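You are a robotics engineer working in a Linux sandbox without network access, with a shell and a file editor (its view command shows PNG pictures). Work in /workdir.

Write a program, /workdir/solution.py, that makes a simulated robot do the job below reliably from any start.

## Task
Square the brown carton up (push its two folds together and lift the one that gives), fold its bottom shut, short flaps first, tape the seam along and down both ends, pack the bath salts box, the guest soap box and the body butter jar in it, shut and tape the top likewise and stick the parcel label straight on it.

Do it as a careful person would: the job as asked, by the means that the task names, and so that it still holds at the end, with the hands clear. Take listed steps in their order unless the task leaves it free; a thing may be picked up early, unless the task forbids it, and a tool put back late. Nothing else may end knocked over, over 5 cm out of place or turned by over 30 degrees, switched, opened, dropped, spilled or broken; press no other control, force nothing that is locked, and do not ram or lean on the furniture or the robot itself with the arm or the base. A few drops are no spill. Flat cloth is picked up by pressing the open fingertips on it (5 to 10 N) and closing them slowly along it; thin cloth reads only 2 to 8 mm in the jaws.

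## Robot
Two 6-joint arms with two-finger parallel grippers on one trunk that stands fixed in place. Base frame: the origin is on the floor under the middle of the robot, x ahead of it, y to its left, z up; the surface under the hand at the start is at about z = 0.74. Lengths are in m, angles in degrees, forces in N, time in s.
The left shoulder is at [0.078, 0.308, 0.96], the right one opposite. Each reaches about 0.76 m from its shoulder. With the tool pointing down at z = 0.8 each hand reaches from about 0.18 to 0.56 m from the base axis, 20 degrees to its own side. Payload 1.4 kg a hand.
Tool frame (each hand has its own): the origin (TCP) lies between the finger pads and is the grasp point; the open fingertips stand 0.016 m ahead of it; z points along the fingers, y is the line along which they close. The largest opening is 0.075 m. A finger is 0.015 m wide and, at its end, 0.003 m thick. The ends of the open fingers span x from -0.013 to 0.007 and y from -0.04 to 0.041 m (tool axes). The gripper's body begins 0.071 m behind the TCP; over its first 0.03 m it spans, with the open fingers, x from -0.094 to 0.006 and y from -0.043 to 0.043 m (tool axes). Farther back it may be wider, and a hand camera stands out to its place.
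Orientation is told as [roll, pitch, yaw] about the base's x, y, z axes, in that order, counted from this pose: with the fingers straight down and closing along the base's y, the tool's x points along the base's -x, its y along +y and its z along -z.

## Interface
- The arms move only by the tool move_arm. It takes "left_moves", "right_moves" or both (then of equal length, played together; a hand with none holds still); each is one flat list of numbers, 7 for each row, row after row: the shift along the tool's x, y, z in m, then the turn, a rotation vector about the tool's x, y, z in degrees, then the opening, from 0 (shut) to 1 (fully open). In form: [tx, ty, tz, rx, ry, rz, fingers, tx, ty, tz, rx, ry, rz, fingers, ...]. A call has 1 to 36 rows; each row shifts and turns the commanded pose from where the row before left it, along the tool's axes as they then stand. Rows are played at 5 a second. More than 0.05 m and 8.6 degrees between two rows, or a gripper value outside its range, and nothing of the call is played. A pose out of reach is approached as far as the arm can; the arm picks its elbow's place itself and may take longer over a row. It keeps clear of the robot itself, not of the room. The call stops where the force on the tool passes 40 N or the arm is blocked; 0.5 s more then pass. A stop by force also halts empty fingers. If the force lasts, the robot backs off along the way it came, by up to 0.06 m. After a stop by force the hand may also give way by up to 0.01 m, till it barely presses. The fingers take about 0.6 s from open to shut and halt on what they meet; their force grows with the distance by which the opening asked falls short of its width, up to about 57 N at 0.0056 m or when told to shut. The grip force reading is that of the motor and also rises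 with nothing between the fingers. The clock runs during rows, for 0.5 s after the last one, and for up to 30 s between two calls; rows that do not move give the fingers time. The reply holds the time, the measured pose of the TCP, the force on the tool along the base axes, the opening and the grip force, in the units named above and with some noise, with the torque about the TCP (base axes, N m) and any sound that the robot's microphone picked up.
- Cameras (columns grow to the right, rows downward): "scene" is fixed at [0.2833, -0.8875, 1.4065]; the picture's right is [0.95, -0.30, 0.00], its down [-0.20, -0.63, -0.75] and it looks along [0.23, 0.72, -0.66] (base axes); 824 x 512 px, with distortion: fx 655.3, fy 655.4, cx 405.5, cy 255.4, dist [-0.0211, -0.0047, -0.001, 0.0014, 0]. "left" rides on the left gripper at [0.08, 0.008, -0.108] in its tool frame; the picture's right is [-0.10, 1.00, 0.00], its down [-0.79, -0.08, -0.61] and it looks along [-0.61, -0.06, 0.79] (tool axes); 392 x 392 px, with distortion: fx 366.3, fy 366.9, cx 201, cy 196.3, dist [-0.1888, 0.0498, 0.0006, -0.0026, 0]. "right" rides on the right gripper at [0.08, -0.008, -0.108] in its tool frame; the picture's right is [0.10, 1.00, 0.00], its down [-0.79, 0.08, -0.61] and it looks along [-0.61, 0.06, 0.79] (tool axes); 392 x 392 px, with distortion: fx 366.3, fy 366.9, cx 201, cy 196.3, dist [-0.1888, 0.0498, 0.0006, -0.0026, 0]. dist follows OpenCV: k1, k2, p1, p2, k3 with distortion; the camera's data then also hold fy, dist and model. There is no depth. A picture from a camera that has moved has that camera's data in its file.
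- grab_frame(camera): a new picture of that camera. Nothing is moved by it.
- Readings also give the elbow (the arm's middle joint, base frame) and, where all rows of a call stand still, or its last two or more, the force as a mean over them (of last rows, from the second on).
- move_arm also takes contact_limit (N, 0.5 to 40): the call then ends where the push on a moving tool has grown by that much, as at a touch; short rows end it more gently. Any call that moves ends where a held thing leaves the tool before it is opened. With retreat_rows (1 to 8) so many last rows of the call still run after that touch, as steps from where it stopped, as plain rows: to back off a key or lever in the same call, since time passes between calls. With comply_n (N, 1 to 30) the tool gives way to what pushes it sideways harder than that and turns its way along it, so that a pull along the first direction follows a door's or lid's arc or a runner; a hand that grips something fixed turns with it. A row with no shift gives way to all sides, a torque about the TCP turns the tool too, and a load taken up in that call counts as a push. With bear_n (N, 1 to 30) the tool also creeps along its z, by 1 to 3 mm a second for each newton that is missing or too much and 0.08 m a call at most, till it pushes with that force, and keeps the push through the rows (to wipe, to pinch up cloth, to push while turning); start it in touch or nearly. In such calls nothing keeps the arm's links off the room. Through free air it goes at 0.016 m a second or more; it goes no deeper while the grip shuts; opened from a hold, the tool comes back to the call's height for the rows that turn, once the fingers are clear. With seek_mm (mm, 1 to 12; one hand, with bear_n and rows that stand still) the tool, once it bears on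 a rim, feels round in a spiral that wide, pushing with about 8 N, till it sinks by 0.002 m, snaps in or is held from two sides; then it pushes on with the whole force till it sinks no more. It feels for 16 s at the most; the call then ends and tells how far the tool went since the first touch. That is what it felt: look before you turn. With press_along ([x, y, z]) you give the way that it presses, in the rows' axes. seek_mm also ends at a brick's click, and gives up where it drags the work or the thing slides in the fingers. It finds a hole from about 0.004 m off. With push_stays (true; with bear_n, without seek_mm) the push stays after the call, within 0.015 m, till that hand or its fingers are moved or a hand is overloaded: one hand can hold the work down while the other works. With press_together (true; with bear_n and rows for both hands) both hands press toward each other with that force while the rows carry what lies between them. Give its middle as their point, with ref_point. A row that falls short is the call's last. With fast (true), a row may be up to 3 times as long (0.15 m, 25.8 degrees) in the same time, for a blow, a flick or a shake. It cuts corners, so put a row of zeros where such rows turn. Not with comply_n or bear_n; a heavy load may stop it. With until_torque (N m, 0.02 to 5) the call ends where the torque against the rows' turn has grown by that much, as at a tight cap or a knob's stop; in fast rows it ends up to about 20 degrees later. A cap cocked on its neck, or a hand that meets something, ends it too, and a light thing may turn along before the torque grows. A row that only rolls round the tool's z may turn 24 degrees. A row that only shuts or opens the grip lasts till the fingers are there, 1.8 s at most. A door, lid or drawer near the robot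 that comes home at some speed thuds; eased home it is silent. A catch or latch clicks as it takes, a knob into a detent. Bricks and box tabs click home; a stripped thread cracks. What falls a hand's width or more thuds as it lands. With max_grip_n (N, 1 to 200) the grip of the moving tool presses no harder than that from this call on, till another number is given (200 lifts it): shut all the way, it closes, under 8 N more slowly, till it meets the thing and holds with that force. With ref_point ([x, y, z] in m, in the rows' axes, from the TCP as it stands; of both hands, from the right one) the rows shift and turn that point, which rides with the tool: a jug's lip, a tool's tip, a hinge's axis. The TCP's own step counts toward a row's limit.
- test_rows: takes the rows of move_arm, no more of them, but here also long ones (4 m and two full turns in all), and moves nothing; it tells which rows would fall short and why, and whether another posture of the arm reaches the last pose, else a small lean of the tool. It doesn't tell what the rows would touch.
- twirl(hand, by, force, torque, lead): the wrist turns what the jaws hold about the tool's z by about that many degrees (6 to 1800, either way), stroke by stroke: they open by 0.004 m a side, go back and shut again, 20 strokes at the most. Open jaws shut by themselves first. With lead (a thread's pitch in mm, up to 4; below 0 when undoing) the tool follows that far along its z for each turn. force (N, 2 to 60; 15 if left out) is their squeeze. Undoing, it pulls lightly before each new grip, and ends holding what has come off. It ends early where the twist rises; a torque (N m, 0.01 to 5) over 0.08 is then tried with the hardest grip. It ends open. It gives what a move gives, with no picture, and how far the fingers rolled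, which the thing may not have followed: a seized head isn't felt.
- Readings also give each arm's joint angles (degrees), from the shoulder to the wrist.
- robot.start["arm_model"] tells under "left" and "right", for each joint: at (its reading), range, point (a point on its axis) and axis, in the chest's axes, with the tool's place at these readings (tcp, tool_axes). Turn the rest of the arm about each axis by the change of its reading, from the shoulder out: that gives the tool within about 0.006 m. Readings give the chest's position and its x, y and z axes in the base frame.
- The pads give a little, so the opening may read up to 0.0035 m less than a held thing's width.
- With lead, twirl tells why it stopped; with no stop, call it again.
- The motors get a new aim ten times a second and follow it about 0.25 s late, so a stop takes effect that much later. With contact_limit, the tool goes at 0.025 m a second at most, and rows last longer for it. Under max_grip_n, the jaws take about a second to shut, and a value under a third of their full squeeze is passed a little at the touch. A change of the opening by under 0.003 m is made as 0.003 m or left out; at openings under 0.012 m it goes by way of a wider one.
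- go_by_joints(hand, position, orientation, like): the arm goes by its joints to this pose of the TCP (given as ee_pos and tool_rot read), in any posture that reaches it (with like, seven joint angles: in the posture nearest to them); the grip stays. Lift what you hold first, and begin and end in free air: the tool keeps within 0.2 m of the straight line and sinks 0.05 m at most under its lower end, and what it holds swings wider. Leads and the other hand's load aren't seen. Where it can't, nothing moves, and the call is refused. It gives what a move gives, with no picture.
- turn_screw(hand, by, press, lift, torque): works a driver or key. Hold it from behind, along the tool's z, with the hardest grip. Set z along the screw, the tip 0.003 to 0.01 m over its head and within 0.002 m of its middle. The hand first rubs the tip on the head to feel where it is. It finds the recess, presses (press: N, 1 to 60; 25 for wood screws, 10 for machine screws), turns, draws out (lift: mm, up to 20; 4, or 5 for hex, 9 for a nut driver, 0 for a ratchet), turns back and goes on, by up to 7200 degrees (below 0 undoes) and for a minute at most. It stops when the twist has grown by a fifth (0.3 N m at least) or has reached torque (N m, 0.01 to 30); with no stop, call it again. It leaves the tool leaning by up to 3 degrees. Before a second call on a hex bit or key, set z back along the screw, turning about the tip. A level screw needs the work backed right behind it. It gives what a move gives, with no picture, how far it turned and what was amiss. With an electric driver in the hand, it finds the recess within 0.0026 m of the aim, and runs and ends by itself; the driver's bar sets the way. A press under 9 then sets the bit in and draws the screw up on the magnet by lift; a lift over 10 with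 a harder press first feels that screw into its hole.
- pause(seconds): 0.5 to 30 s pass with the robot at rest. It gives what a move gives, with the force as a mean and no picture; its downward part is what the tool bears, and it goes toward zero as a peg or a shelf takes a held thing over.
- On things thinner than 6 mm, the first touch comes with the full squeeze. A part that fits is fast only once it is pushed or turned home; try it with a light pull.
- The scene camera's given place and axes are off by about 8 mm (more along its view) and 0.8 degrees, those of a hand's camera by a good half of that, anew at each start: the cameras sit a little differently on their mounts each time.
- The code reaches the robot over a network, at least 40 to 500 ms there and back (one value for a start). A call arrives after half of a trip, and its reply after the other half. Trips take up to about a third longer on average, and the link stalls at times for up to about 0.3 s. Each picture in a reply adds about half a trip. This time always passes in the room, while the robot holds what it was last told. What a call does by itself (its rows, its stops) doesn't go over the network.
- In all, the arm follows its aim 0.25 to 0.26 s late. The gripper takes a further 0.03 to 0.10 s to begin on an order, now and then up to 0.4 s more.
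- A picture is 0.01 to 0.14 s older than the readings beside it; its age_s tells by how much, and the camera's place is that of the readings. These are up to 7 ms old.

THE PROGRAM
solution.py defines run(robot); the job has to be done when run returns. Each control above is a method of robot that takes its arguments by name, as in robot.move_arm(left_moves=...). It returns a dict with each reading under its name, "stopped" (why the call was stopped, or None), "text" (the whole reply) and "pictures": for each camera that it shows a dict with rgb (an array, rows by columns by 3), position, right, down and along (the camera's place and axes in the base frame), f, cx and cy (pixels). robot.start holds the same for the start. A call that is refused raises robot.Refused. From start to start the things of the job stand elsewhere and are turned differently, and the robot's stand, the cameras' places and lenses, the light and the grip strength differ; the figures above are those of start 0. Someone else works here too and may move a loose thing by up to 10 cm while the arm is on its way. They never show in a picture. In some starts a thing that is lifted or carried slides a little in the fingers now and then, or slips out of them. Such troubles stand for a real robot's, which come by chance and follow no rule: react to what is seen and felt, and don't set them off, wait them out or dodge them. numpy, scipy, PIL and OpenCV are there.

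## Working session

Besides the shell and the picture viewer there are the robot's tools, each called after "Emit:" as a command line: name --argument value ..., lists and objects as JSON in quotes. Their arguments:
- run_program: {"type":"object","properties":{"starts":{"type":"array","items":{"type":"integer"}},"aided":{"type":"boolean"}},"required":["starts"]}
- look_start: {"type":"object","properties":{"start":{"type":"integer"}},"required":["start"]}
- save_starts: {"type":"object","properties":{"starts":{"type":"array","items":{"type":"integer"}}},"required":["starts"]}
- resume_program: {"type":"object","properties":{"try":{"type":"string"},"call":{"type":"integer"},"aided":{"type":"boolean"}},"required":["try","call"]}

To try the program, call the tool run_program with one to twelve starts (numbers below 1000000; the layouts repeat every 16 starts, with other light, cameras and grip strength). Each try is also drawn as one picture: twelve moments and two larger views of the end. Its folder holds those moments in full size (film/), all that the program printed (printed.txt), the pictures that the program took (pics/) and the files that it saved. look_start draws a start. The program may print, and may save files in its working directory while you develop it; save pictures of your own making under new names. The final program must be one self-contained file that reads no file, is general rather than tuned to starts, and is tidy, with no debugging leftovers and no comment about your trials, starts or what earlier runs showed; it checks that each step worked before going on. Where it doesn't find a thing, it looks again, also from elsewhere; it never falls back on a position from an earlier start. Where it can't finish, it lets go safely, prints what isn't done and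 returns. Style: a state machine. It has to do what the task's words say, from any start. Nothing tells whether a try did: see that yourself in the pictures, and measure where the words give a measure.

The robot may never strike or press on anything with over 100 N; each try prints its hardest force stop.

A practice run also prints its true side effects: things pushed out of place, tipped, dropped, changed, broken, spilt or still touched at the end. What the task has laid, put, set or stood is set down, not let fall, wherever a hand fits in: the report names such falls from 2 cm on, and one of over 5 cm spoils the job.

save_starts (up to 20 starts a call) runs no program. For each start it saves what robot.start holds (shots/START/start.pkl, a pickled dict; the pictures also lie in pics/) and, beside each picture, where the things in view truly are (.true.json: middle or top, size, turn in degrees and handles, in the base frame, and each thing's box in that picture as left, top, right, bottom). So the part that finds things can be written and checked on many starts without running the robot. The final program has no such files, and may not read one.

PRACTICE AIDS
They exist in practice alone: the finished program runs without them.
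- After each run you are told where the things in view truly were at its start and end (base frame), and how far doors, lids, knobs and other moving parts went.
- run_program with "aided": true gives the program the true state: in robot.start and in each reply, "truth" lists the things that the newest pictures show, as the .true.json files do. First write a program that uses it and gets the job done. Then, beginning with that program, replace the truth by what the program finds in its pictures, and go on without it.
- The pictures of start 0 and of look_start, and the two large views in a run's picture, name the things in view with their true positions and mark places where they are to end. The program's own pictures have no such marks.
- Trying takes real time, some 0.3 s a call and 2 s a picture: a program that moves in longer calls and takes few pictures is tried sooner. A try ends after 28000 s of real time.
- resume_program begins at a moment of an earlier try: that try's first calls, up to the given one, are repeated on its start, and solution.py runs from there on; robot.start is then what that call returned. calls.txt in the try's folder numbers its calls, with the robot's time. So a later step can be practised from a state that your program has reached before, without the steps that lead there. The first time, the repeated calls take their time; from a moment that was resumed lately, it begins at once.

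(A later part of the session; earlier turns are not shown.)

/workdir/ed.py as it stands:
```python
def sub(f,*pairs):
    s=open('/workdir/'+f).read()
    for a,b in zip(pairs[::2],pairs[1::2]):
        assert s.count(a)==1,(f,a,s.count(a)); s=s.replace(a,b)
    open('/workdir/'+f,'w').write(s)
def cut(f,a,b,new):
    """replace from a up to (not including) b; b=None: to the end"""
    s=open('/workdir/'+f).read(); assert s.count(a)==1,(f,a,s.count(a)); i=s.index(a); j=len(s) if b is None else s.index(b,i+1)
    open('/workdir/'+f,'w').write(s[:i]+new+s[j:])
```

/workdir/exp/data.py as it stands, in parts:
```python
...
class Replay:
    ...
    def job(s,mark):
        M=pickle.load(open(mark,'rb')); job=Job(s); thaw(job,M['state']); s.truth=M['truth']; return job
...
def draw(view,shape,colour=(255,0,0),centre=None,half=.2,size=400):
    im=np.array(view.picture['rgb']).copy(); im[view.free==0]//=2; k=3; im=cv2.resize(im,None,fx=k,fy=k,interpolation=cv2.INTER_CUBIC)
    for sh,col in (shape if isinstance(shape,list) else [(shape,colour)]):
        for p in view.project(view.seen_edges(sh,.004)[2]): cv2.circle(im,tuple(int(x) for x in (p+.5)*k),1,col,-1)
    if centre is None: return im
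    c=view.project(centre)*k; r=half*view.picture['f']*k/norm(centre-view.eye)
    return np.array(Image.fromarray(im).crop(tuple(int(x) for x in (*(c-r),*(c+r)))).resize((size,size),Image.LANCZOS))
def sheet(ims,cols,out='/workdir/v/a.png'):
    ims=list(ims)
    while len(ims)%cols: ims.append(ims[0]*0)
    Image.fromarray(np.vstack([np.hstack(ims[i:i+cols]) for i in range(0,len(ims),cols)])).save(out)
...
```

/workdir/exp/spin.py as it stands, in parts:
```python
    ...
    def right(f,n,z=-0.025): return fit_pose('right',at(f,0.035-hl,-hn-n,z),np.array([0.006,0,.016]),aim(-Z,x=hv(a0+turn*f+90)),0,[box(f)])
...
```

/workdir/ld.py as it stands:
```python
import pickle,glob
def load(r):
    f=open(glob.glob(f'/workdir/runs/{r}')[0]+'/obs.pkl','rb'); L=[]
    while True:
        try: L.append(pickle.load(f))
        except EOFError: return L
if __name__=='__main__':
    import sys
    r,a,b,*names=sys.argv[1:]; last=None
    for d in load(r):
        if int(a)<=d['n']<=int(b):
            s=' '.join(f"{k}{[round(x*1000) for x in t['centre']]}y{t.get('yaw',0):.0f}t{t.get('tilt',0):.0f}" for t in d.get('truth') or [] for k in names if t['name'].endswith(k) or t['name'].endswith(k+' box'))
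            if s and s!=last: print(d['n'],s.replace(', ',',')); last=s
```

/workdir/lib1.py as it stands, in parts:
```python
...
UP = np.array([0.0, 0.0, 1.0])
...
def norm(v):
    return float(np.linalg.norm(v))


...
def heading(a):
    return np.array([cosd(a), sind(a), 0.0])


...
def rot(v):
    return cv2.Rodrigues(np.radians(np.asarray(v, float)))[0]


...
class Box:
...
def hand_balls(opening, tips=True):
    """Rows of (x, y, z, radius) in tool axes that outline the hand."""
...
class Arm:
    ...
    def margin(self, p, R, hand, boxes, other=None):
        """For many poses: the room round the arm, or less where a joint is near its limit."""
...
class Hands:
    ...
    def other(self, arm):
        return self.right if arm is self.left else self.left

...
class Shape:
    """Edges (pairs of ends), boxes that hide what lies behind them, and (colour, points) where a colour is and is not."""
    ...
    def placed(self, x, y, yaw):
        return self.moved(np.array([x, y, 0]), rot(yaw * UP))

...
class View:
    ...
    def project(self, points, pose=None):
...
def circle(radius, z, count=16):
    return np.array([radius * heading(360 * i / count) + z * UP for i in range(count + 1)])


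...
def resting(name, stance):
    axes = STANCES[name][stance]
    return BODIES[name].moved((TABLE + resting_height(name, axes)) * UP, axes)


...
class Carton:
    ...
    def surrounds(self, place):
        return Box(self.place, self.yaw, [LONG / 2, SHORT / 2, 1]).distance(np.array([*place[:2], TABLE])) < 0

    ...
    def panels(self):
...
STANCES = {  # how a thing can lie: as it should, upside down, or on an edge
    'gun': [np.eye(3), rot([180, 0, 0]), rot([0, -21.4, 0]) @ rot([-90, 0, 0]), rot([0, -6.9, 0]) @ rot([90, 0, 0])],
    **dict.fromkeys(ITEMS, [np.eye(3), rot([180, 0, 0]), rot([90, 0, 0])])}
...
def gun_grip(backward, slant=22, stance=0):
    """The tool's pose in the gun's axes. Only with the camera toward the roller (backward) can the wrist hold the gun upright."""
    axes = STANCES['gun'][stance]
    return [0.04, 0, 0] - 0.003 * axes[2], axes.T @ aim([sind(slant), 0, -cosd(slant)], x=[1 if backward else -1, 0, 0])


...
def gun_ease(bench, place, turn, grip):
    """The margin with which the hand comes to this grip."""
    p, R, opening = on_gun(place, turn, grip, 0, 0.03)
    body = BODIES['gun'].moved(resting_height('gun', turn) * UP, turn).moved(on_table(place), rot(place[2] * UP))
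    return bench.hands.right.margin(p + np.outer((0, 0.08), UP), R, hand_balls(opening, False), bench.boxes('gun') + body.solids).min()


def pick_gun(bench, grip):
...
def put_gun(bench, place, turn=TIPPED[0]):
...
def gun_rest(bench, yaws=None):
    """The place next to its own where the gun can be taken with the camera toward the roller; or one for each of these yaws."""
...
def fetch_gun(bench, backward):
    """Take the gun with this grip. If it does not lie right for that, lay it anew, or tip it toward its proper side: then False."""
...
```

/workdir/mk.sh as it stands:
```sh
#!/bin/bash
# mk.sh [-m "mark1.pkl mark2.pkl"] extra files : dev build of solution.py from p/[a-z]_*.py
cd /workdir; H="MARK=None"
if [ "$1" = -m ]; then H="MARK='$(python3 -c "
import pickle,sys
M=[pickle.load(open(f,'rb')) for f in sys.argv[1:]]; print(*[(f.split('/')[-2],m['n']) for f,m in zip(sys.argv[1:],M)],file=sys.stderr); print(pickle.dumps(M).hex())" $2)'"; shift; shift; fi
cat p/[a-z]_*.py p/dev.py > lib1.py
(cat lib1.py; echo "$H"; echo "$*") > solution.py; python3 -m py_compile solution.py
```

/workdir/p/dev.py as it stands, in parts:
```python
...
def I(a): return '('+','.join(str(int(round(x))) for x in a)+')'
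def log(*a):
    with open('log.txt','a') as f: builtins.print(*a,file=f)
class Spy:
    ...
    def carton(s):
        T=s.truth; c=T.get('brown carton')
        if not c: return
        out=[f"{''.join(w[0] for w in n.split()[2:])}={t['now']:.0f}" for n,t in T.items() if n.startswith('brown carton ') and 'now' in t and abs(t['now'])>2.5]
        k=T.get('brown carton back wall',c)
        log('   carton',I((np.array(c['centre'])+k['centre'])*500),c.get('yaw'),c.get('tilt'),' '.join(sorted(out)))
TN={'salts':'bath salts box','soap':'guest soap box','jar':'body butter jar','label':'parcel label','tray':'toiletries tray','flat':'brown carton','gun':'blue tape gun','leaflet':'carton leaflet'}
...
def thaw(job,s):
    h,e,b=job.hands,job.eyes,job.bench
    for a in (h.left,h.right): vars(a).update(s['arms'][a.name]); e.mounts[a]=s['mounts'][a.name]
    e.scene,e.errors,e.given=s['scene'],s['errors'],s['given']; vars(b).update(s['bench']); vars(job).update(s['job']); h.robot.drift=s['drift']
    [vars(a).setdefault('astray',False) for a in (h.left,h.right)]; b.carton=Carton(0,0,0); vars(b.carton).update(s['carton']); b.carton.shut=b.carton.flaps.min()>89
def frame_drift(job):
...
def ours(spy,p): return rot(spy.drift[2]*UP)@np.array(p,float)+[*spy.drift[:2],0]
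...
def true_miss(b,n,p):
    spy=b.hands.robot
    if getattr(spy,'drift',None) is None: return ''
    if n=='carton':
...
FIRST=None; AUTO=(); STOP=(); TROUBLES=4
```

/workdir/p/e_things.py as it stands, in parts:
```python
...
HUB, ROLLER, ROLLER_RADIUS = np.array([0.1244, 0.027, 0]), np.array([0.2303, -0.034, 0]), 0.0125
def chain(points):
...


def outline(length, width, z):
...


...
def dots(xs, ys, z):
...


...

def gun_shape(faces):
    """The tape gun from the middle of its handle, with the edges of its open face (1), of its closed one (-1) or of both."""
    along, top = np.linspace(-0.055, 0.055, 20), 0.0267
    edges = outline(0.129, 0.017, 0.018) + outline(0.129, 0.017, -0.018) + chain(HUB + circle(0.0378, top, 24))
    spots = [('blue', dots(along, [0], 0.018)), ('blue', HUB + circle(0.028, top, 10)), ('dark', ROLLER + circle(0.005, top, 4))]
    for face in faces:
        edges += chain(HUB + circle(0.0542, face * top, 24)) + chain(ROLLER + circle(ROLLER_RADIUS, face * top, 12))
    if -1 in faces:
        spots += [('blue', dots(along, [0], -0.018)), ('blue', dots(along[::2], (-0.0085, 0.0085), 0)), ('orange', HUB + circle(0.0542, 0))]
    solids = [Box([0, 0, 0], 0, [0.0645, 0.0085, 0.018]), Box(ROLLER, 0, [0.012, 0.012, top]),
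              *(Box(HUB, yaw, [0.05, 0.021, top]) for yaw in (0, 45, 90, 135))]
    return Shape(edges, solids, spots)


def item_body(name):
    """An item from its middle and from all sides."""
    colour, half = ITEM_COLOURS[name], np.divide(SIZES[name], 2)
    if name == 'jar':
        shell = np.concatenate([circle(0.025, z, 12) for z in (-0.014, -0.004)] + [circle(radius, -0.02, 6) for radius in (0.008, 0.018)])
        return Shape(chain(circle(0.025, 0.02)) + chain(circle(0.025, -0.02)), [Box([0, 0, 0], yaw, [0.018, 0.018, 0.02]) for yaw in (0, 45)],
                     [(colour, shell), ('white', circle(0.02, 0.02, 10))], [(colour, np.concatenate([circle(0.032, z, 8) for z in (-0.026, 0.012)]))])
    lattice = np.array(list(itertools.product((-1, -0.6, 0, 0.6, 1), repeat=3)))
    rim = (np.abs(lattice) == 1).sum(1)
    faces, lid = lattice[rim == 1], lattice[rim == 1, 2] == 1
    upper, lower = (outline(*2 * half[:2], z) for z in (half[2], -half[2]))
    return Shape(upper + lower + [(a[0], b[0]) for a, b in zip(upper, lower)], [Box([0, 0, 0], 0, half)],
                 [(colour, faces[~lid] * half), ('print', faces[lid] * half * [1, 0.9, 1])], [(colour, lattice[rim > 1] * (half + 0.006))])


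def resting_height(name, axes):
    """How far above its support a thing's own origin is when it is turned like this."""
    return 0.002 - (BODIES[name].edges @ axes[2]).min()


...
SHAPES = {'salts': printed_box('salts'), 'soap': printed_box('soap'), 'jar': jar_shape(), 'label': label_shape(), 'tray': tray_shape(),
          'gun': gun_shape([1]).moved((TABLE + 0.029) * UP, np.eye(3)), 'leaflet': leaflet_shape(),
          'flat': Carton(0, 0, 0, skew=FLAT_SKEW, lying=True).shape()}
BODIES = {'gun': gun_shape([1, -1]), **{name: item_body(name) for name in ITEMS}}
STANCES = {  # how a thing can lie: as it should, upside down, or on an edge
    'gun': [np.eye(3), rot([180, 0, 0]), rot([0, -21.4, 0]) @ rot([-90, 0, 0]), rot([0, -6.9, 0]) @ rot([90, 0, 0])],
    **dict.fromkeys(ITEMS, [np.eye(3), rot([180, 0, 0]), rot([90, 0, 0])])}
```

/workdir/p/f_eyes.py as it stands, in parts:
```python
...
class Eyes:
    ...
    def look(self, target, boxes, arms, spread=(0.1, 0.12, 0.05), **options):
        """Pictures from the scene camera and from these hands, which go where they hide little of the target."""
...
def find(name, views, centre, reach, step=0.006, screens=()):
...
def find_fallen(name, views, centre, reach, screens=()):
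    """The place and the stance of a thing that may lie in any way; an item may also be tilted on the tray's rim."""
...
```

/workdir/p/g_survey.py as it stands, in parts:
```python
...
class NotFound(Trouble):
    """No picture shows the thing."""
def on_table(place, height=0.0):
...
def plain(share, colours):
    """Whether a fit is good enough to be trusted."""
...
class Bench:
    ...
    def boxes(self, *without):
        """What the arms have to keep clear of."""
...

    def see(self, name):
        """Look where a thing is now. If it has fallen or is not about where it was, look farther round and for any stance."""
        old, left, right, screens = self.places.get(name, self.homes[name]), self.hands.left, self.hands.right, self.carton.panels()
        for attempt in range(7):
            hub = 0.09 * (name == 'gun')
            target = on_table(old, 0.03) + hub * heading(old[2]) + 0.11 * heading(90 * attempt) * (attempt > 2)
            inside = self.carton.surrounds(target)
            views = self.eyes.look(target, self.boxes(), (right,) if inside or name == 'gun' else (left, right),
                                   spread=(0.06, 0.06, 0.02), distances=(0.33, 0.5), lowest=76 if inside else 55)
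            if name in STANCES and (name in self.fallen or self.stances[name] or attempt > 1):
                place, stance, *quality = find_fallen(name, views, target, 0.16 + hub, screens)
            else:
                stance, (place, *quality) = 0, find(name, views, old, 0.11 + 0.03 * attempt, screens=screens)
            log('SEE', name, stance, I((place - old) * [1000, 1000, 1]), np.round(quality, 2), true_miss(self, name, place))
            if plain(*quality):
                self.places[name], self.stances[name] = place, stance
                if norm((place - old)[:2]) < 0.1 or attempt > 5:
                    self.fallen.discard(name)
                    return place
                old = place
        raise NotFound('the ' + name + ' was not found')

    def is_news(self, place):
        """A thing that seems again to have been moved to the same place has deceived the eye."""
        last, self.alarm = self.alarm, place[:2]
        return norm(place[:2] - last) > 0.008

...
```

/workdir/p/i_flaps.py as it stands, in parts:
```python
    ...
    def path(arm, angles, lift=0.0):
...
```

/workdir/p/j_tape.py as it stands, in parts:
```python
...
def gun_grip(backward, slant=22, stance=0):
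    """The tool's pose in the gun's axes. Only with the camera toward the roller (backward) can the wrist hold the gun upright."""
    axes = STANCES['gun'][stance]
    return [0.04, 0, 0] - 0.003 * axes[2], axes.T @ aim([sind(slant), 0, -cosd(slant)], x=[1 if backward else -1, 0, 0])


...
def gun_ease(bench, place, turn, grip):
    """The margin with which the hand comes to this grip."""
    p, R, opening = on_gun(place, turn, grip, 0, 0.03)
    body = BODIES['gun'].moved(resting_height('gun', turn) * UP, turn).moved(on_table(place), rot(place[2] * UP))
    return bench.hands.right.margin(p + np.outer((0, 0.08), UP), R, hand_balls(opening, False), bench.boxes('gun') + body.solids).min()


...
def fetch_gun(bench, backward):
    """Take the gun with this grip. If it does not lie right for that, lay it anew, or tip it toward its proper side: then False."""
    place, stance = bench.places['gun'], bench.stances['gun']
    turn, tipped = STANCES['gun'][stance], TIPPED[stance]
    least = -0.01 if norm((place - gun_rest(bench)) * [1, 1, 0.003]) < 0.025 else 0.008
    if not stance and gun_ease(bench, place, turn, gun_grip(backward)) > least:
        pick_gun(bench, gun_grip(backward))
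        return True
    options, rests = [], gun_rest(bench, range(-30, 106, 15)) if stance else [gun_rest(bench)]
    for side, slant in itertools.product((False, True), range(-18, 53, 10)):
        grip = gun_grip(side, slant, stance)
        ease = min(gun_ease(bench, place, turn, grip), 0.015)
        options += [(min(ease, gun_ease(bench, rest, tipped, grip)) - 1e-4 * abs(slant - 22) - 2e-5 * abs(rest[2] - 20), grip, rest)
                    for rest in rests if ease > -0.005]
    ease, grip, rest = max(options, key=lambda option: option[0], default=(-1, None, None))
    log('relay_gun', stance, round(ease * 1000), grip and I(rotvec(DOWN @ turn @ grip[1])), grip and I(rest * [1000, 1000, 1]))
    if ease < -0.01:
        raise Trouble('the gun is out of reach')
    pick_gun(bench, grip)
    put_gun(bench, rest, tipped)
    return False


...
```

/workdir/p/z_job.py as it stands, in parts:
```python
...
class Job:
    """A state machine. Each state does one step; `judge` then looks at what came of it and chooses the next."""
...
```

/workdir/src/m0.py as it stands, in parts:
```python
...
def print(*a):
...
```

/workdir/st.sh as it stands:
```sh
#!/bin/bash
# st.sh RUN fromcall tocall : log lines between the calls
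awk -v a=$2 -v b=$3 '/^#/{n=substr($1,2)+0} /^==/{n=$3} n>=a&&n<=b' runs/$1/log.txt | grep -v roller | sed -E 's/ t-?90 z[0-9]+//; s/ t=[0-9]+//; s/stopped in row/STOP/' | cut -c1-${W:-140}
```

Emit:
resume_program --try "111_start15" --call 228 --aided true

```text
start 15: the program ran to its end; ended at 892 s after 166 calls; force stops 1, the hardest at 40 N; side effects: none; picture: runs/113_start15/film.png
truly, at the start (base frame, m): brown carton middle [0.51, -0.205, 0.742], turned -90.0 degrees; bath salts box middle [0.54, 0.05, 0.763], turned -90.0 degrees; brown carton inside top [0.465, -0.205, 0.828], turned -90.0 degrees; guest soap box middle [0.445, 0.092, 0.759], turned -90.0 degrees; body butter jar middle [0.445, -0.005, 0.764], turned -90.0 degrees; parcel label middle [0.684, 0.02, 0.815], turned -90.0 degrees; brown carton left bottom flap middle [0.42, -0.17, 0.749], turned to 0.0 degrees (shut 90.0, open 0.0); brown carton front bottom flap middle [0.416, -0.205, 0.742], turned to 0.0 degrees (shut 90.0, open 0.0); brown carton left wall middle [0.51, -0.17, 0.749], turned to 2.0 degrees (shut 90.0, open 0.0); brown carton back bottom flap middle [0.416, -0.375, 0.752], turned to 0.0 degrees (shut 90.0, open 0.0); brown carton right bottom flap middle [0.42, -0.41, 0.745], turned to -0.0 degrees (shut 90.0, open 0.0); toiletries tray middle [0.49, 0.05, 0.745], turned -90.0 degrees; brown carton back wall middle [0.51, -0.375, 0.752], turned to 178.0 degrees (shut 90.0, open 0.0); brown carton left top flap middle [0.6, -0.17, 0.749], turned to 0.0 degrees (shut 90.0, open 0.0); brown carton front top flap middle [0.604, -0.205, 0.742], turned to 0.0 degrees (shut 90.0, open 0.0); brown carton right wall middle [0.51, -0.41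, 0.745], turned to 2.0 degrees (shut 90.0, open 0.0)
truly, at the end (base frame, m): brown carton middle [0.399, -0.203, 0.876], turned -96.0 degrees; bath salts box middle [0.54, 0.05, 0.763], turned -90.0 degrees; guest soap box middle [0.445, 0.092, 0.759], turned -90.0 degrees; body butter jar middle [0.445, -0.005, 0.764], turned -90.0 degrees; parcel label middle [0.684, 0.02, 0.815], turned -90.0 degrees; brown carton right wall middle [0.472, -0.334, 0.876], turned to 89.9 degrees (shut 90.0, open 0.0); brown carton right bottom flap middle [0.476, -0.291, 0.926], turned to 86.8 degrees (shut 90.0, open 0.0); brown carton right top flap middle [0.471, -0.333, 0.787], turned to 0.1 degrees (shut 90.0, open 0.0); blue tape gun middle [0.604, -0.581, 0.767], turned -173.0 degrees; brown carton front bottom flap middle [0.429, -0.206, 0.958], turned to 44.6 degrees (shut 90.0, open 0.0); brown carton back bottom flap middle [0.542, -0.219, 0.958], turned to 43.4 degrees (shut 90.0, open 0.0); brown carton left bottom flap middle [0.494, -0.134, 0.926], turned to 86.9 degrees (shut 90.0, open 0.0); brown carton front top flap middle [0.4, -0.203, 0.783], turned to 1.5 degrees (shut 90.0, open 0.0); brown carton back wall middle [0.571, -0.222, 0.876], turned to 90.1 degrees (shut 90.0, open 0.0); brown carton left wall middle [0.499, -0.091, 0.876], turned to 89.9 degrees (shut 90.0, open 0.0); brown carton back top flap middle [0.569, -0.222, 0.783], turned to 3.3 degrees (shut 90.0, open 0.0)
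truly, parts that move: brown carton left bottom flap turns from 90 (shut) to 0 (open) degrees: 0 at the start, -4.6 to 109.8 on the way, 86.9 at the end; brown carton front bottom flap turns from 90 (shut) to 0 (open) degrees: 0 at the start, -2.1 to 83.3 on the way, 44.6 at the end; brown carton left wall turns from 90 (shut) to 0 (open) degrees: 2 at the start, 2 to 135 on the way, 89.9 at the end; brown carton back bottom flap turns from 90 (shut) to 0 (open) degrees: 0 at the start, -5.2 to 84.3 on the way, 43.4 at the end; brown carton right bottom flap turns from 90 (shut) to 0 (open) degrees: -0 at the start, -0 to 107.8 on the way, 86.8 at the end; brown carton back wall turns from 90 (shut) to 0 (open) degrees: 178 at the start, 45 to 178 on the way, 90.1 at the end; brown carton left top flap turns from 90 (shut) to 0 (open) degrees: 0 at the start, -0.2 to 0 on the way, -0.2 at the end; brown carton front top flap turns from 90 (shut) to 0 (open) degrees: 0 at the start, -1.1 to 4.4 on the way, 1.5 at the end
t_x: stopped in row 8 (right hand): the force on the tool passed its limit at 40 N (the reading
tape: the gun was not found
tape: the gun was not found
tape: the gun was not found
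tape: the gun was not found
```

```bash
cd /workdir; grep -v "^#" runs/113_start15/log.txt | head -24 | cut -c1-150; grep "^#" runs/113_start15/log.txt | head -32 | cut -c1-50 | tail -22 | paste - -; python3 ld.py 113_start15 228 300 gun | paste - - -
```

```text
SEE gun 0 (0,-1,0) [0.98 1.  ] miss(4,0,0) tilt0
ease -0.019704297147376093 [  0.3488  -0.5749 -30.    ]
CONFIRM gun (0,3,-1) [0.82 1.  ] miss(3,3,-1) tilt0
gunwidth 0.0218
PRINT t_x: stopped in row 8 (right hand): the force on the tool passed its limit at 40 N (the readings are from after the stop); the commanded pose is
== recover 248 t=511
== judge 251 t=516
CARTON legs(481,-215,-97,89)(48,87,44,88) 539 0.76 miss(2,1,0,0)(4,0,0,1)
== tape 259 t=527
SEE gun 1 (326,-25,-141) [0.38 0.41] miss(-9,-6,3) tilt176
SEE gun 1 (326,-24,-141) [0.36 0.44] miss(-8,-6,3) tilt176
SEE gun 0 (131,-104,68) [0.38 0.21] miss(-203,-86,32) tilt176
SEE gun 1 (327,-25,-140) [0.32 0.51] miss(-7,-6,3) tilt176
SEE gun 1 (359,-15,-140) [0.4  0.59] miss(25,3,4) tilt176
SEE gun 0 (273,-118,137) [0.38 0.27] miss(-62,-100,-80) tilt176
SEE gun 0 (225,-133,114) [0.37 0.17] miss(-110,-115,78) tilt176
PRINT tape: the gun was not found
== recover 288 t=598
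== judge 288 t=598
CARTON legs(481,-214,-97,90)(47,87,44,88) 569 0.78 miss(3,2,0,0)(2,0,1,1)
== tape 294 t=612
SEE gun 1 (332,-13,-140) [0.38 0.6 ] miss(-2,5,4) tilt176
SEE gun 1 (326,-24,-141) [0.35 0.43] miss(-9,-6,3) tilt176
SEE gun 0 (273,-118,137) [0.35 0.21] miss(-61,-99,-80) tilt176
#248 R(382,-616,926)e(26,-8,106)f(4,-8,-2)w52 legs	#249 R(389,-627,802)e(6,-10,-124)f(-2,4,10)w65 leg
#251 R(346,-632,968)e(-5,10,-24)f(-1,-9,-5)w67 leg	#253 R(356,-214,1153)e(-3,3,2)f(2,-2,4)w75 legs(47
#255 L(374,12,1141)e(0,0,-8)f(6,1,3)w75 legs(479,-	#260 R(383,-481,1035)e(-2,3,1)f(1,-1,3)w75 legs(47
#264 R(411,-486,1055)e(-2,3,0)f(-3,3,-2)w75 legs(4	#268 R(412,-477,1043)e(3,-2,2)f(-4,3,-4)w75 legs(4
#272 R(386,-576,1052)e(-1,-4,0)f(-3,5,-4)w75 legs(	#276 R(440,-539,1080)e(-3,1,-4)f(2,-6,3)w75 legs(4
#280 R(402,-509,1011)e(1,-3,0)f(3,-2,2)w75 legs(47	#284 R(359,-538,1006)e(3,1,-1)f(0,-1,-3)w75 legs(4
#289 R(364,-253,1151)e(4,-2,-3)f(3,-1,3)w75 legs(4	#290 L(384,20,1148)e(-1,0,-5)f(2,0,3)w75 legs(479,
#295 R(378,-462,1075)e(0,6,2)f(-2,4,-4)w75 legs(47	#299 R(403,-497,1026)e(-3,6,1)f(0,0,2)w75 legs(479
#303 R(423,-492,1042)e(2,2,3)f(-3,3,-3)w75 legs(47	#307 R(374,-584,1060)e(-3,1,-3)f(-2,4,-4)w75 legs(
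#311 R(403,-553,1077)e(-1,-2,-2)f(-2,6,-3)w75 legs	#315 R(364,-495,1049)e(3,-3,1)f(2,-4,1)w75 legs(47
#319 R(308,-561,1017)e(0,3,1)f(-1,6,-2)w75 legs(47	#324 R(377,-296,1169)e(2,-3,-2)f(0,1,-4)w75 legs(4
230 gun[541,-620,769]y0t0	242 gun[540,-620,769]y0t0	243 gun[547,-625,825]y1t2
244 gun[430,-610,849]y-27t76	245 gun[430,-609,848]y-27t76	246 gun[431,-610,844]y-27t76
247 gun[429,-612,797]y-28t79	248 gun[424,-642,796]y-23t89	249 gun[424,-642,796]y-23t90
251 gun[396,-667,917]y-26t89	252 gun[399,-677,929]y-26t89	260 gun[604,-581,767]y-173t176
```

```bash
cd /workdir; cat > exp/ff.py <<'E'
"""ff.py RUN name: the fallen-thing fits in all looks of a run; a sheet of some"""
from data import *
import time
def groups(R,a,b):
    G=[]
    for k in [k for k in sorted(R.file) if a<k<=b]:
        if G and k==G[-1][-1]+1: G[-1].append(k)
        else: G.append([k])
    return G
def fits(run,name,a,b,mark=None,every=1):
    d='/workdir/runs/'+run; R=Replay(d); ms=sorted(glob.glob(d+'/mark_*-*.pkl')); job=R.job(mark or ms[0]); R.drift=job.hands.robot.drift
    for g in [g for g in groups(R,a,b) if len(g)>1][::every]:
        T={t['name']:t for o in R.obs if o['n']<=g[-1] for t in o.get('truth') or []}; t=T[TN[name]]; c=ours(R,t['centre']); views=R.views(job,g[:3]); t0=time.time()
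        p,st,*q=find_fallen(name,views,c+[.03,-.04,0],.16+.09*(name=='gun'),job.bench.carton.panels())
        sh=resting(name,st).placed(*p); mine=on_table(p)+rot(p[2]*UP)@STANCES[name][st]@([.0885,.017,0] if name=='gun' else [0,0,0])
        print(g[0],len(g),name,'st',st,I((mine-c)[:2]*1000),'yaw',round(p[2]),'true',round(t['yaw']+R.drift[2]),'tilt',t['tilt'],I(np.array(q)*100),'%.0fs'%(time.time()-t0))
        yield views,sh,c
if __name__=='__main__':
    run,name,a,b,*e=sys.argv[1:]; ims=[]
    for views,sh,c in fits(run,name,int(a),int(b),every=int(e[0]) if e else 1): ims+=[draw(v,sh,centre=c,half=.17 if name=='gun' else .08,size=330) for v in views[-2:]]
    sheet(ims[:8],4)
E
python3 -W ignore exp/ff.py 113_start15 gun 259 288 2
```

```text
262 2 gun st 1 (3,0) yaw -171 true -174 tilt 176 (52,58) 10s
270 2 gun st 1 (2,1) yaw -171 true -174 tilt 176 (50,60) 10s
278 2 gun st 1 (26,-1) yaw -171 true -174 tilt 176 (39,62) 9s
286 3 gun st 1 (24,5) yaw -179 true -174 tilt 176 (36,51) 15s
```

View /workdir/v/a.png

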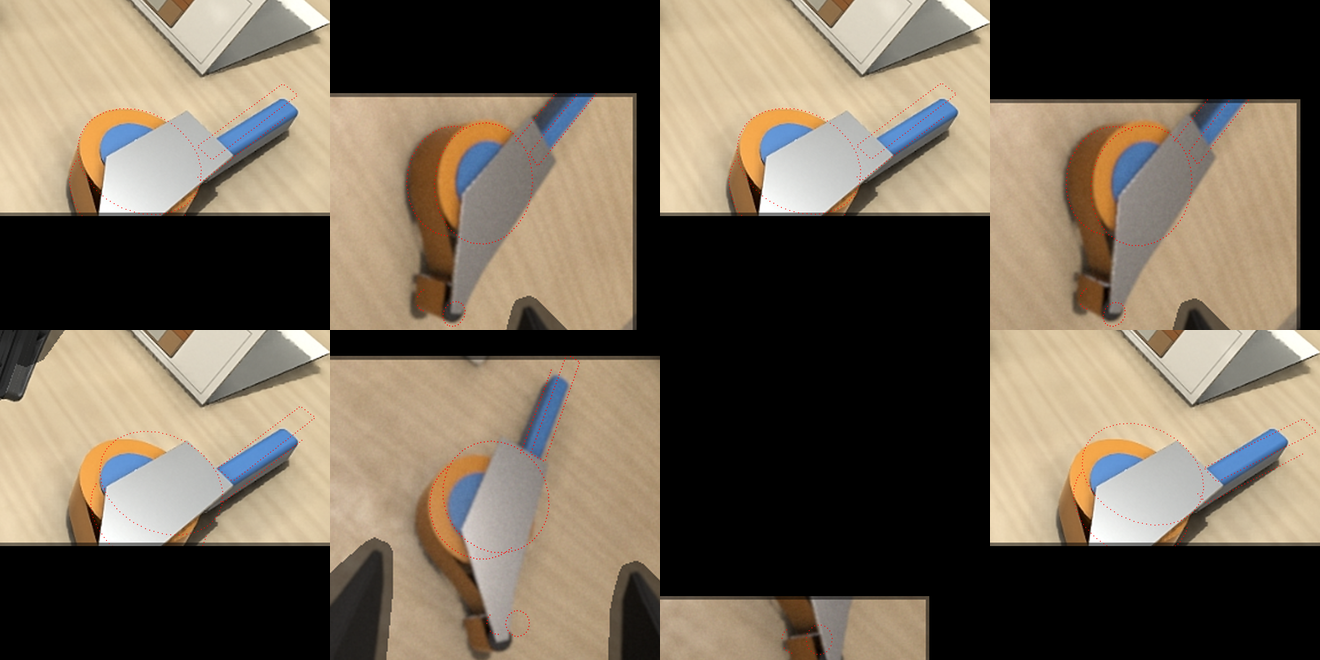

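```bash
cd /workdir; cat > /tmp/q.py <<'E'
import sys; sys.path.insert(0,'/workdir/exp')
from data import *
R=Replay('/workdir/runs/113_start15'); job=R.job(sorted(glob.glob(R.d+'/mark_*-*.pkl'))[0]); R.drift=job.hands.robot.drift
T={t['name']:t for o in R.obs if o['n']<=280 for t in o.get('truth') or []}; t=T['blue tape gun']; print(t)
h=ours(R,t['handles'][0]); yaw=t['yaw']+R.drift[2]; A=rot(yaw*UP)@rot([0,-4,0])@rot([180,0,0]); o=h+A@[.0055,0,0]
print(A.T@(ours(R,t['centre'])-o),o)
ims=[]
for n,z in ((279,-.029),(263,-.029),(278,-.029),(279,-.018)):
    v=R.views(job,[n])[0]; xs=np.arange(-.08,.26,.0005); ys=np.arange(-.07,.1,.0005); P=np.stack([*np.meshgrid(xs,ys),np.full((len(ys),len(xs)),z)],-1)
    im=cv2.remap(np.array(v.picture['rgb']),v.project(o+P@A.T).astype(np.float32),None,cv2.INTER_CUBIC)
    for x in range(-60,260,20):
        for y in range(-60,100,20): cv2.circle(im,(2*(x+80),2*(y+70)),1 if x%100 or y else 3,(255,0,0),-1)
    cv2.circle(im,(int(2*(124.4+80)),2*(27+70)),108,(0,255,0),1); ims.append(im)
sheet(ims,2)
E
python3 -W ignore /tmp/q.py
```

```text
{'name': 'blue tape gun', 'centre': [0.604, -0.581, 0.767], 'size': [0.307, 0.125, 0.058], 'yaw': -173.0, 'tilt': 176, 'foot_top_z': [0.727, 0.808], 'handles': [[0.699, -0.587, 0.761]]}
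[0.0883 0.0175 0.0005] [ 0.683  -0.5932  0.7614]
```

View /workdir/v/a.png

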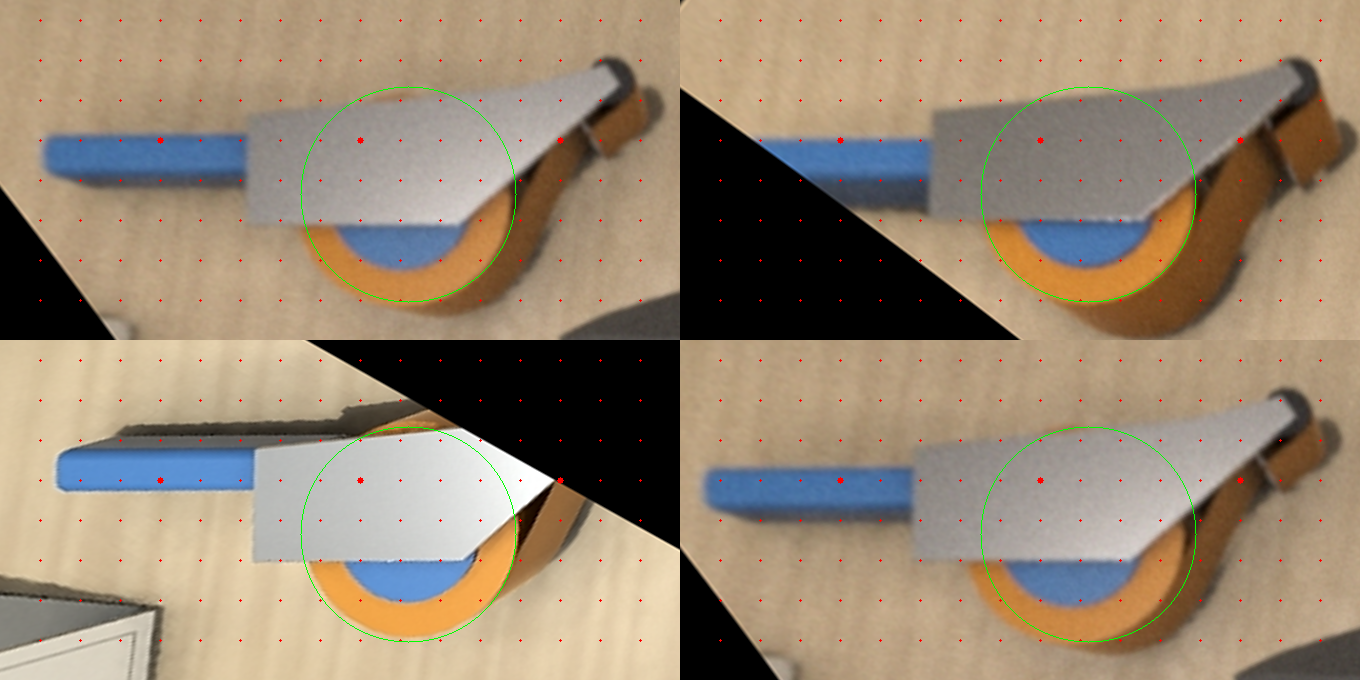

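```bash
cd /workdir; cat > /tmp/e.py <<'E'
from ed import *
cut('p/e_things.py','def gun_shape','def item_body','''def gun_shape(whole):
    """The tape gun from the middle of its handle: its open side, or the whole with the steel plate on the other."""
    along, top = np.linspace(-0.055, 0.055, 20), 0.0267

    def side(z):
        return Shape(chain(HUB + circle(0.0378, z, 24)) + chain(HUB + circle(0.0542, z, 24)) + chain(ROLLER + circle(ROLLER_RADIUS, z, 12)),
                     spots=[('blue', HUB + circle(0.028, z, 10))])

    shape = side(top) + Shape(outline(0.129, 0.017, 0.018) + outline(0.129, 0.017, -0.018),
                              [Box([0, 0, 0], 0, [0.0645, 0.0085, 0.018]), Box(ROLLER, 0, [0.012, 0.012, top]),
                               *(Box(HUB, yaw, [0.05, 0.021, top]) for yaw in (0, 45, 90, 135))],
                              [('blue', dots(along, [0], 0.018)), ('dark', ROLLER + circle(0.005, top, 4))])
    if not whole:
        return shape
    plate = np.array([(45, -13), (45, 41), (151, 41), (231, -26), (226, -38), (160, -26), (45, -13)]) / 1000
    return shape + side(-top) + Shape(
        chain(np.insert(plate, 2, -0.029, 1)),
        [Box([0.098, 0.009, -0.028], 0, [0.053, 0.032, 0.001]), Box([0.178, -0.007, -0.028], -32, [0.055, 0.015, 0.001])],
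        [('blue', dots(along, [0], -0.018)), ('blue', dots(along[::2], (-0.0085, 0.0085), 0)), ('orange', HUB + circle(0.0542, 0)),
         ('orange', HUB + circle(0.046, -top)), ('print', dots(np.linspace(0.06, 0.16, 6), (-0.005, 0.02), -0.029))])


''')
sub('p/e_things.py',"return 0.002 - (BODIES","return -(BODIES","gun_shape([1]).moved","gun_shape(False).moved","gun_shape([1, -1])","gun_shape(True)",
"'gun': [np.eye(3), rot([180, 0, 0]), rot([0, -21.4, 0]) @ rot([-90, 0, 0]), rot([0, -6.9, 0]) @ rot([90, 0, 0])],",
"'gun': [rot([0, -pitch, 0]) @ rot([roll, 0, 0]) for roll, pitch in ((0, 0), (180, 4), (-90, 21.4), (90, 6.9))],")
sub('p/j_tape.py',"return [0.04, 0, 0] - 0.003","return [0.025 if stance else 0.04, 0, 0] - 0.003","range(-18, 53, 10)","range(-38, 53, 10)",
"""    return bench.hands.right.margin(p + np.outer((0, 0.08), UP), R, hand_balls(opening, False), bench.boxes('gun') + body.solids).min()
""","""    hand = hand_balls(opening) + [0, 0, 0, -0.004]
    return bench.hands.right.margin(p + np.outer((0, 0.08), UP), R, hand, bench.boxes('gun') + body.solids).min()
""")
E
PYTHONPATH=. python3 /tmp/e.py; ./mk.sh; python3 -W ignore exp/ff.py 111_start14 gun 1033 1062 1;  python3 -W ignore exp/ff.py 111_start11 gun 897 925 2; python3 -W ignore exp/ff.py 113_start15 gun 259 288 1
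```

```text
1035 2 gun st 2 (-4,2) yaw 72 true 73 tilt 90 (74,81) 14s
1039 2 gun st 2 (0,6) yaw 77 true 73 tilt 90 (65,94) 13s
1043 2 gun st 2 (5,0) yaw 79 true 73 tilt 90 (61,90) 11s
1047 2 gun st 2 (-2,4) yaw 76 true 73 tilt 90 (69,91) 11s
1051 2 gun st 2 (-5,2) yaw 72 true 73 tilt 90 (87,87) 10s
1055 4 gun st 2 (-3,2) yaw 73 true 73 tilt 90 (87,94) 17s
903 3 gun st 0 (1,2) yaw 121 true 120 tilt 0 (96,69) 17s
919 2 gun st 0 (0,2) yaw 120 true 120 tilt 0 (93,77) 13s
262 2 gun st 1 (0,-1) yaw -173 true -174 tilt 176 (79,77) 12s
266 2 gun st 1 (1,-1) yaw -173 true -174 tilt 176 (76,78) 10s
270 2 gun st 1 (0,-1) yaw -173 true -174 tilt 176 (77,79) 11s
274 2 gun st 1 (0,-1) yaw -173 true -174 tilt 176 (75,71) 10s
278 2 gun st 1 (1,-1) yaw -173 true -174 tilt 176 (76,77) 10s
282 2 gun st 1 (0,-2) yaw -173 true -174 tilt 176 (78,75) 10s
286 3 gun st 1 (0,0) yaw -170 true -174 tilt 176 (50,80) 18s
```

```bash
cd /workdir; cat > /tmp/e.py <<'E'
from ed import *
cut('p/g_survey.py','    def see(self','    def is_news','''    def see(self, name):
        """Look where a thing is now. If it has fallen or is not about where it was, look farther round and for any stance."""
        old, left, right, screens = self.places.get(name, self.homes[name]), self.hands.left, self.hands.right, self.carton.panels()
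        to_middle, misses = 0.08 * (name == 'gun'), 0
        for attempt in range(8):
            target = on_table(old, 0.03) + to_middle * heading(old[2]) + 0.11 * heading(90 * misses) * (misses > 2)
            inside = self.carton.surrounds(target)
            views = self.eyes.look(target, self.boxes(), (right,) if inside or name == 'gun' else (left, right),
                                   spread=(0.06, 0.06, 0.02), distances=(0.33, 0.5), lowest=76 if inside else 55)
            if name in STANCES and (name in self.fallen or self.stances[name] or misses > 1):
                place, stance, *quality = find_fallen(name, views, target, 0.16 + to_middle, screens)
            else:
                stance, (place, *quality) = 0, find(name, views, old, 0.11 + 0.03 * misses, screens=screens)
            log('SEE', name, stance, I((place - old) * [1000, 1000, 1]), np.round(quality, 2), true_miss(self, name, place))
            misses = 0 if plain(*quality) else misses + 1
            if not misses:
                old, self.places[name], self.stances[name] = place, place, stance
                if norm(on_table(place, 0.03) + to_middle * heading(place[2]) - target) < 0.05 + 0.02 * attempt:
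                    self.fallen.discard(name)
                    return place
        raise NotFound('the ' + name + ' was not found')

''')
E
PYTHONPATH=. python3 /tmp/e.py; ls runs/113_start15 | grep mark | head -4; ./mk.sh -m runs/113_start15/mark_0259-tape.pkl "STOP=('spin',); TROUBLES=2"
```

```text
mark_0248-recover.pkl
mark_0251-judge.pkl
mark_0259-tape.pkl
mark_0288-judge.pkl('113_start15', 259)
```

Emit:
resume_program --try "113_start15" --call 259 --aided true

```text
start 15: the program ran to its end; ended at 673 s after 57 calls; force stops 1, the hardest at 40 N; side effects: none; picture: runs/114_start15/film.png
truly, at the start (base frame, m): brown carton middle [0.51, -0.205, 0.742], turned -90.0 degrees; bath salts box middle [0.54, 0.05, 0.763], turned -90.0 degrees; brown carton inside top [0.465, -0.205, 0.828], turned -90.0 degrees; guest soap box middle [0.445, 0.092, 0.759], turned -90.0 degrees; body butter jar middle [0.445, -0.005, 0.764], turned -90.0 degrees; parcel label middle [0.684, 0.02, 0.815], turned -90.0 degrees; brown carton left bottom flap middle [0.42, -0.17, 0.749], turned to 0.0 degrees (shut 90.0, open 0.0); brown carton front bottom flap middle [0.416, -0.205, 0.742], turned to 0.0 degrees (shut 90.0, open 0.0); brown carton left wall middle [0.51, -0.17, 0.749], turned to 2.0 degrees (shut 90.0, open 0.0); brown carton back bottom flap middle [0.416, -0.375, 0.752], turned to 0.0 degrees (shut 90.0, open 0.0); brown carton right bottom flap middle [0.42, -0.41, 0.745], turned to -0.0 degrees (shut 90.0, open 0.0); toiletries tray middle [0.49, 0.05, 0.745], turned -90.0 degrees; brown carton back wall middle [0.51, -0.375, 0.752], turned to 178.0 degrees (shut 90.0, open 0.0); brown carton left top flap middle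 [0.6, -0.17, 0.749], turned to 0.0 degrees (shut 90.0, open 0.0); brown carton front top flap middle [0.604, -0.205, 0.742], turned to 0.0 degrees (shut 90.0, open 0.0); brown carton right wall middle [0.51, -0.41, 0.745], turned to 2.0 degrees (shut 90.0, open 0.0)
truly, at the end (base frame, m): brown carton middle [0.394, -0.189, 0.876], turned -93.0 degrees; bath salts box middle [0.54, 0.05, 0.763], turned -90.0 degrees; guest soap box middle [0.445, 0.092, 0.759], turned -90.0 degrees; body butter jar middle [0.445, -0.005, 0.764], turned -90.0 degrees; parcel label middle [0.684, 0.02, 0.815], turned -90.0 degrees; brown carton front bottom flap middle [0.425, -0.19, 0.958], turned to 44.5 degrees (shut 90.0, open 0.0); brown carton left bottom flap middle [0.486, -0.115, 0.926], turned to 86.9 degrees (shut 90.0, open 0.0); brown carton left wall middle [0.488, -0.072, 0.876], turned to 89.9 degrees (shut 90.0, open 0.0); brown carton back bottom flap middle [0.538, -0.197, 0.958], turned to 43.4 degrees (shut 90.0, open 0.0); brown carton right wall middle [0.474, -0.316, 0.876], turned to 89.9 degrees (shut 90.0, open 0.0); brown carton right top flap middle [0.474, -0.314, 0.787], turned to 1.4 degrees (shut 90.0, open 0.0); brown carton right bottom flap middle [0.476, -0.272, 0.926], turned to 86.8 degrees (shut 90.0, open 0.0); blue tape gun middle [0.575, -0.354, 0.769], turned -157.0 degrees; brown carton left top flap middle [0.488, -0.072, 0.787], turned to -0.2 degrees (shut 90.0, open 0.0); brown carton back wall middle [0.568, -0.199, 0.876], turned to 90.1 degrees (shut 90.0, open 0.0)
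truly, parts that move: brown carton left bottom flap turns from 90 (shut) to 0 (open) degrees: 0 at the start, 0 to 86.9 on the way, 86.9 at the end; brown carton front bottom flap turns from 90 (shut) to 0 (open) degrees: 0 at the start, 0 to 44.6 on the way, 44.5 at the end; brown carton left wall turns from 90 (shut) to 0 (open) degrees: 2 at the start, 2 to 89.9 on the way, 89.9 at the end; brown carton back bottom flap turns from 90 (shut) to 0 (open) degrees: 0 at the start, 0 to 43.4 on the way, 43.4 at the end; brown carton right bottom flap turns from 90 (shut) to 0 (open) degrees: -0 at the start, -0 to 86.8 on the way, 86.8 at the end; brown carton back wall turns from 90 (shut) to 0 (open) degrees: 178 at the start, 90.1 to 178 on the way, 90.1 at the end; brown carton left top flap turns from 90 (shut) to 0 (open) degrees: 0 at the start, -0.2 to 0 on the way, -0.2 at the end; brown carton front top flap turns from 90 (shut) to 0 (open) degrees: 0 at the start, 0 to 1.5 on the way, 1.4 at the end
tape: the gun is out of reach
tape: the gun is out of reach
tape: the gun is out of reach
```

```bash
cd /workdir; W=100 ./st.sh 114_start15 259 300 | head -32; python3 ld.py 114_start15 259 300 gun | paste - - -
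```

```text
== tape 260
#261 R(249,-717,998)e(-168,-250,-49)f(-2,4,-2)w75 legs(475,-197,-94,90)(44,87,43,87) 
SEE gun 3 (-46,-47,-150) [0.98 0.  ] miss(-340,-312,-22) tilt0
#265 R(68,-730,967)e(-233,-150,-5)f(0,0,0)w75 legs(475,-197,-94,90)(44,87,43,87) 
SEE gun 0 (108,245,166) [0.51 0.28] miss(-232,-68,-36) tilt0
#269 R(22,-696,1010)e(-223,-91,1)f(0,-6,2)w75 legs(475,-197,-94,90)(44,87,43,87) 
SEE gun 0 (108,244,166) [0.51 0.28] miss(-232,-68,-36) tilt0
#273 R(8,-694,974)e(-228,-91,5)f(-1,-3,1)w75 legs(475,-197,-94,90)(44,87,43,87) 
SEE gun 0 (108,244,166) [0.51 0.28] miss(-232,-68,-36) tilt0
#277 R(-16,-720,1000)e(-247,-74,16)f(1,3,-2)w75 legs(475,-197,-94,90)(44,87,43,87) 
SEE gun 3 (-217,-71,0) [0.68 0.  ] miss(-557,-384,-23) tilt0
#281 R(41,-730,989)e(-240,-116,0)f(-2,-5,1)w75 legs(475,-197,-94,90)(44,87,43,87) 
SEE gun 0 (260,116,269) [0.52 0.31] miss(-81,-196,66) tilt0
#285 R(62,-614,944)e(-156,-114,-17)f(-1,-4,1)w75 legs(475,-197,-94,90)(44,87,43,87) 
SEE gun 0 (174,353,106) [0.66 0.61] miss(-166,40,84) tilt0
#289 R(182,-593,975)e(-111,-170,-53)f(-1,0,2)w75 legs(475,-197,-94,90)(44,87,43,87) 
SEE gun 0 (167,-40,-84) [0.81 0.86] miss(1,0,0) tilt0
relay_gun 0 -1000 None None
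PRINT tape: the gun is out of reach
== recover 293
== judge 293
#294 R(359,-535,1056)e(-15,-245,-96)f(0,-1,-3)w75 legs(475,-197,-94,90)(44,87,43,87) 
#295 L(367,-25,1130)e(-4,0,2)f(0,1,2)w75 legs(475,-197,-94,90)(44,87,43,87) 
CARTON legs(477,-195,-94,90)(48,87,44,88) 335 0.82 miss(2,2,0,0)(3,0,1,1)
== tape 299
#300 R(267,-669,1011)e(-136,-238,-58)f(-1,1,3)w75 legs(475,-197,-94,90)(44,87,43,87) 
SEE gun 0 (0,0,0) [0.87 1.  ] miss(1,1,0) tilt0
relay_gun 0 -1000 None None
PRINT tape: the gun is out of reach
294 gun[575,-354,769]y-157t0		
```

```bash
cd /workdir; cat > /tmp/e.py <<'E'
from ed import *
sub('p/dev.py',"[vars(a).setdefault('astray',False) for","[setattr(a,'astray',True) for")
sub('p/g_survey.py',"misses = 0 if plain(*quality) else misses + 1","misses = 0 if plain(*quality) and quality[1] > 0.25 else misses + 1")
E
PYTHONPATH=. python3 /tmp/e.py
cat > /tmp/t.py <<'E'
def t_x(self):
    b=self.bench; h=self.hands
    b.see('gun'); b.homes['gun']=b.places['gun']; S=STANCES['gun']; self.gun_touched=True
    def tip(turn,up=0):
        place,st=b.places['gun'],b.stances['gun']; opts=[]
        for side,slant in itertools.product((False,True),range(-18,53,10)):
            g=gun_grip(side,slant,st); e=min(gun_ease(b,place,S[st],g),.015)
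            opts+=[(min(e,gun_ease(b,r,turn,g)+up)-1e-4*abs(slant-22)-2e-5*abs(r[2]-20),g,r) for r in gun_rest(b,range(-30,106,15))]
        e,g,r=max(opts,key=lambda o:o[0]); log('ease',e,r)
        pick_gun(b,g); b.grip=(g[0]+up*turn[2],g[1]); put_gun(b,r,turn); b.see('gun'); log('SEEN',b.places['gun'],b.stances['gun'])
    tip(rot([-10,0,0])@S[3],.035)
    while b.stances['gun']: fetch_gun(b,True); b.see('gun')
    tip(rot([15,0,0])@S[2])
    if b.stances['gun']==2: tip(rot([-50,0,0])@S[2])
    return self.tape
Job.t_x=t_x; FIRST='t_x'; STOP=('spin',); TROUBLES=1
E
./mk.sh -m runs/111_start15/mark_0228-tape.pkl "$(cat /tmp/t.py)"; grep -h "^SEE" runs/111_start*/log.txt | awk '{print $2,$(NF-3),$(NF-2)}' | tr -d '[]' | awk '{if($3<0.45) print}' | sort | uniq -c | sort -rn | head -8
```

```text
     32 gun 1. 
      5 soap 0.4 
      4 salts 1. 
      3 soap 1. 
      2 soap 0.47 0.44
      2 soap 0.45 0.43
      2 salts 0.8 
      1 soap 0.85 0.44('111_start15', 228)
```

Emit:
resume_program --try "111_start15" --call 228 --aided true

```text
start 15: the program ran to its end; ended at 647 s after 76 calls; force stops 0; side effects: pc gun is still touched; picture: runs/115_start15/film.png
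truly, at the start (base frame, m): brown carton middle [0.51, -0.205, 0.742], turned -90.0 degrees; bath salts box middle [0.54, 0.05, 0.763], turned -90.0 degrees; brown carton inside top [0.465, -0.205, 0.828], turned -90.0 degrees; guest soap box middle [0.445, 0.092, 0.759], turned -90.0 degrees; body butter jar middle [0.445, -0.005, 0.764], turned -90.0 degrees; parcel label middle [0.684, 0.02, 0.815], turned -90.0 degrees; brown carton left bottom flap middle [0.42, -0.17, 0.749], turned to 0.0 degrees (shut 90.0, open 0.0); brown carton front bottom flap middle [0.416, -0.205, 0.742], turned to 0.0 degrees (shut 90.0, open 0.0); brown carton left wall middle [0.51, -0.17, 0.749], turned to 2.0 degrees (shut 90.0, open 0.0); brown carton back bottom flap middle [0.416, -0.375, 0.752], turned to 0.0 degrees (shut 90.0, open 0.0); brown carton right bottom flap middle [0.42, -0.41, 0.745], turned to -0.0 degrees (shut 90.0, open 0.0); toiletries tray middle [0.49, 0.05, 0.745], turned -90.0 degrees; brown carton back wall middle [0.51, -0.375, 0.752], turned to 178.0 degrees (shut 90.0, open 0.0); brown carton left top flap middle [0.6, -0.17, 0.749], turned to 0.0 degrees (shut 90.0, open 0.0); brown carton front top flap middle [0.604, -0.205, 0.742], turned to 0.0 degrees (shut 90.0, open 0.0); brown carton right wall middle [0.51, -0.41, 0.745], turned to 2.0 degrees (shut 90.0, open 0.0)
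truly, at the end (base frame, m): brown carton middle [0.399, -0.203, 0.876], turned -96.0 degrees; bath salts box middle [0.54, 0.05, 0.763], turned -90.0 degrees; guest soap box middle [0.445, 0.092, 0.759], turned -90.0 degrees; body butter jar middle [0.445, -0.005, 0.764], turned -90.0 degrees; parcel label middle [0.684, 0.02, 0.815], turned -90.0 degrees; blue tape gun middle [0.45, -0.633, 0.788], turned 9.0 degrees; brown carton right top flap middle [0.471, -0.333, 0.787], turned to 0.1 degrees (shut 90.0, open 0.0); brown carton right wall middle [0.472, -0.334, 0.876], turned to 89.9 degrees (shut 90.0, open 0.0); brown carton right bottom flap middle [0.476, -0.291, 0.926], turned to 86.8 degrees (shut 90.0, open 0.0); brown carton front top flap middle [0.4, -0.203, 0.783], turned to 1.5 degrees (shut 90.0, open 0.0)
truly, parts that move: brown carton left bottom flap turns from 90 (shut) to 0 (open) degrees: 0 at the start, 0 to 86.9 on the way, 86.9 at the end; brown carton front bottom flap turns from 90 (shut) to 0 (open) degrees: 0 at the start, 0 to 44.6 on the way, 44.6 at the end; brown carton left wall turns from 90 (shut) to 0 (open) degrees: 2 at the start, 2 to 89.9 on the way, 89.9 at the end; brown carton back bottom flap turns from 90 (shut) to 0 (open) degrees: 0 at the start, 0 to 43.4 on the way, 43.4 at the end; brown carton right bottom flap turns from 90 (shut) to 0 (open) degrees: -0 at the start, -0 to 86.8 on the way, 86.8 at the end; brown carton back wall turns from 90 (shut) to 0 (open) degrees: 178 at the start, 90.1 to 178 on the way, 90.1 at the end; brown carton left top flap turns from 90 (shut) to 0 (open) degrees: 0 at the start, -0.2 to 0 on the way, -0.2 at the end; brown carton front top flap turns from 90 (shut) to 0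 (open) degrees: 0 at the start, 0 to 1.5 on the way, 1.5 at the end
t_x: the gun's handle is not between the fingers
tape: the gun's handle is not between the fingers
```

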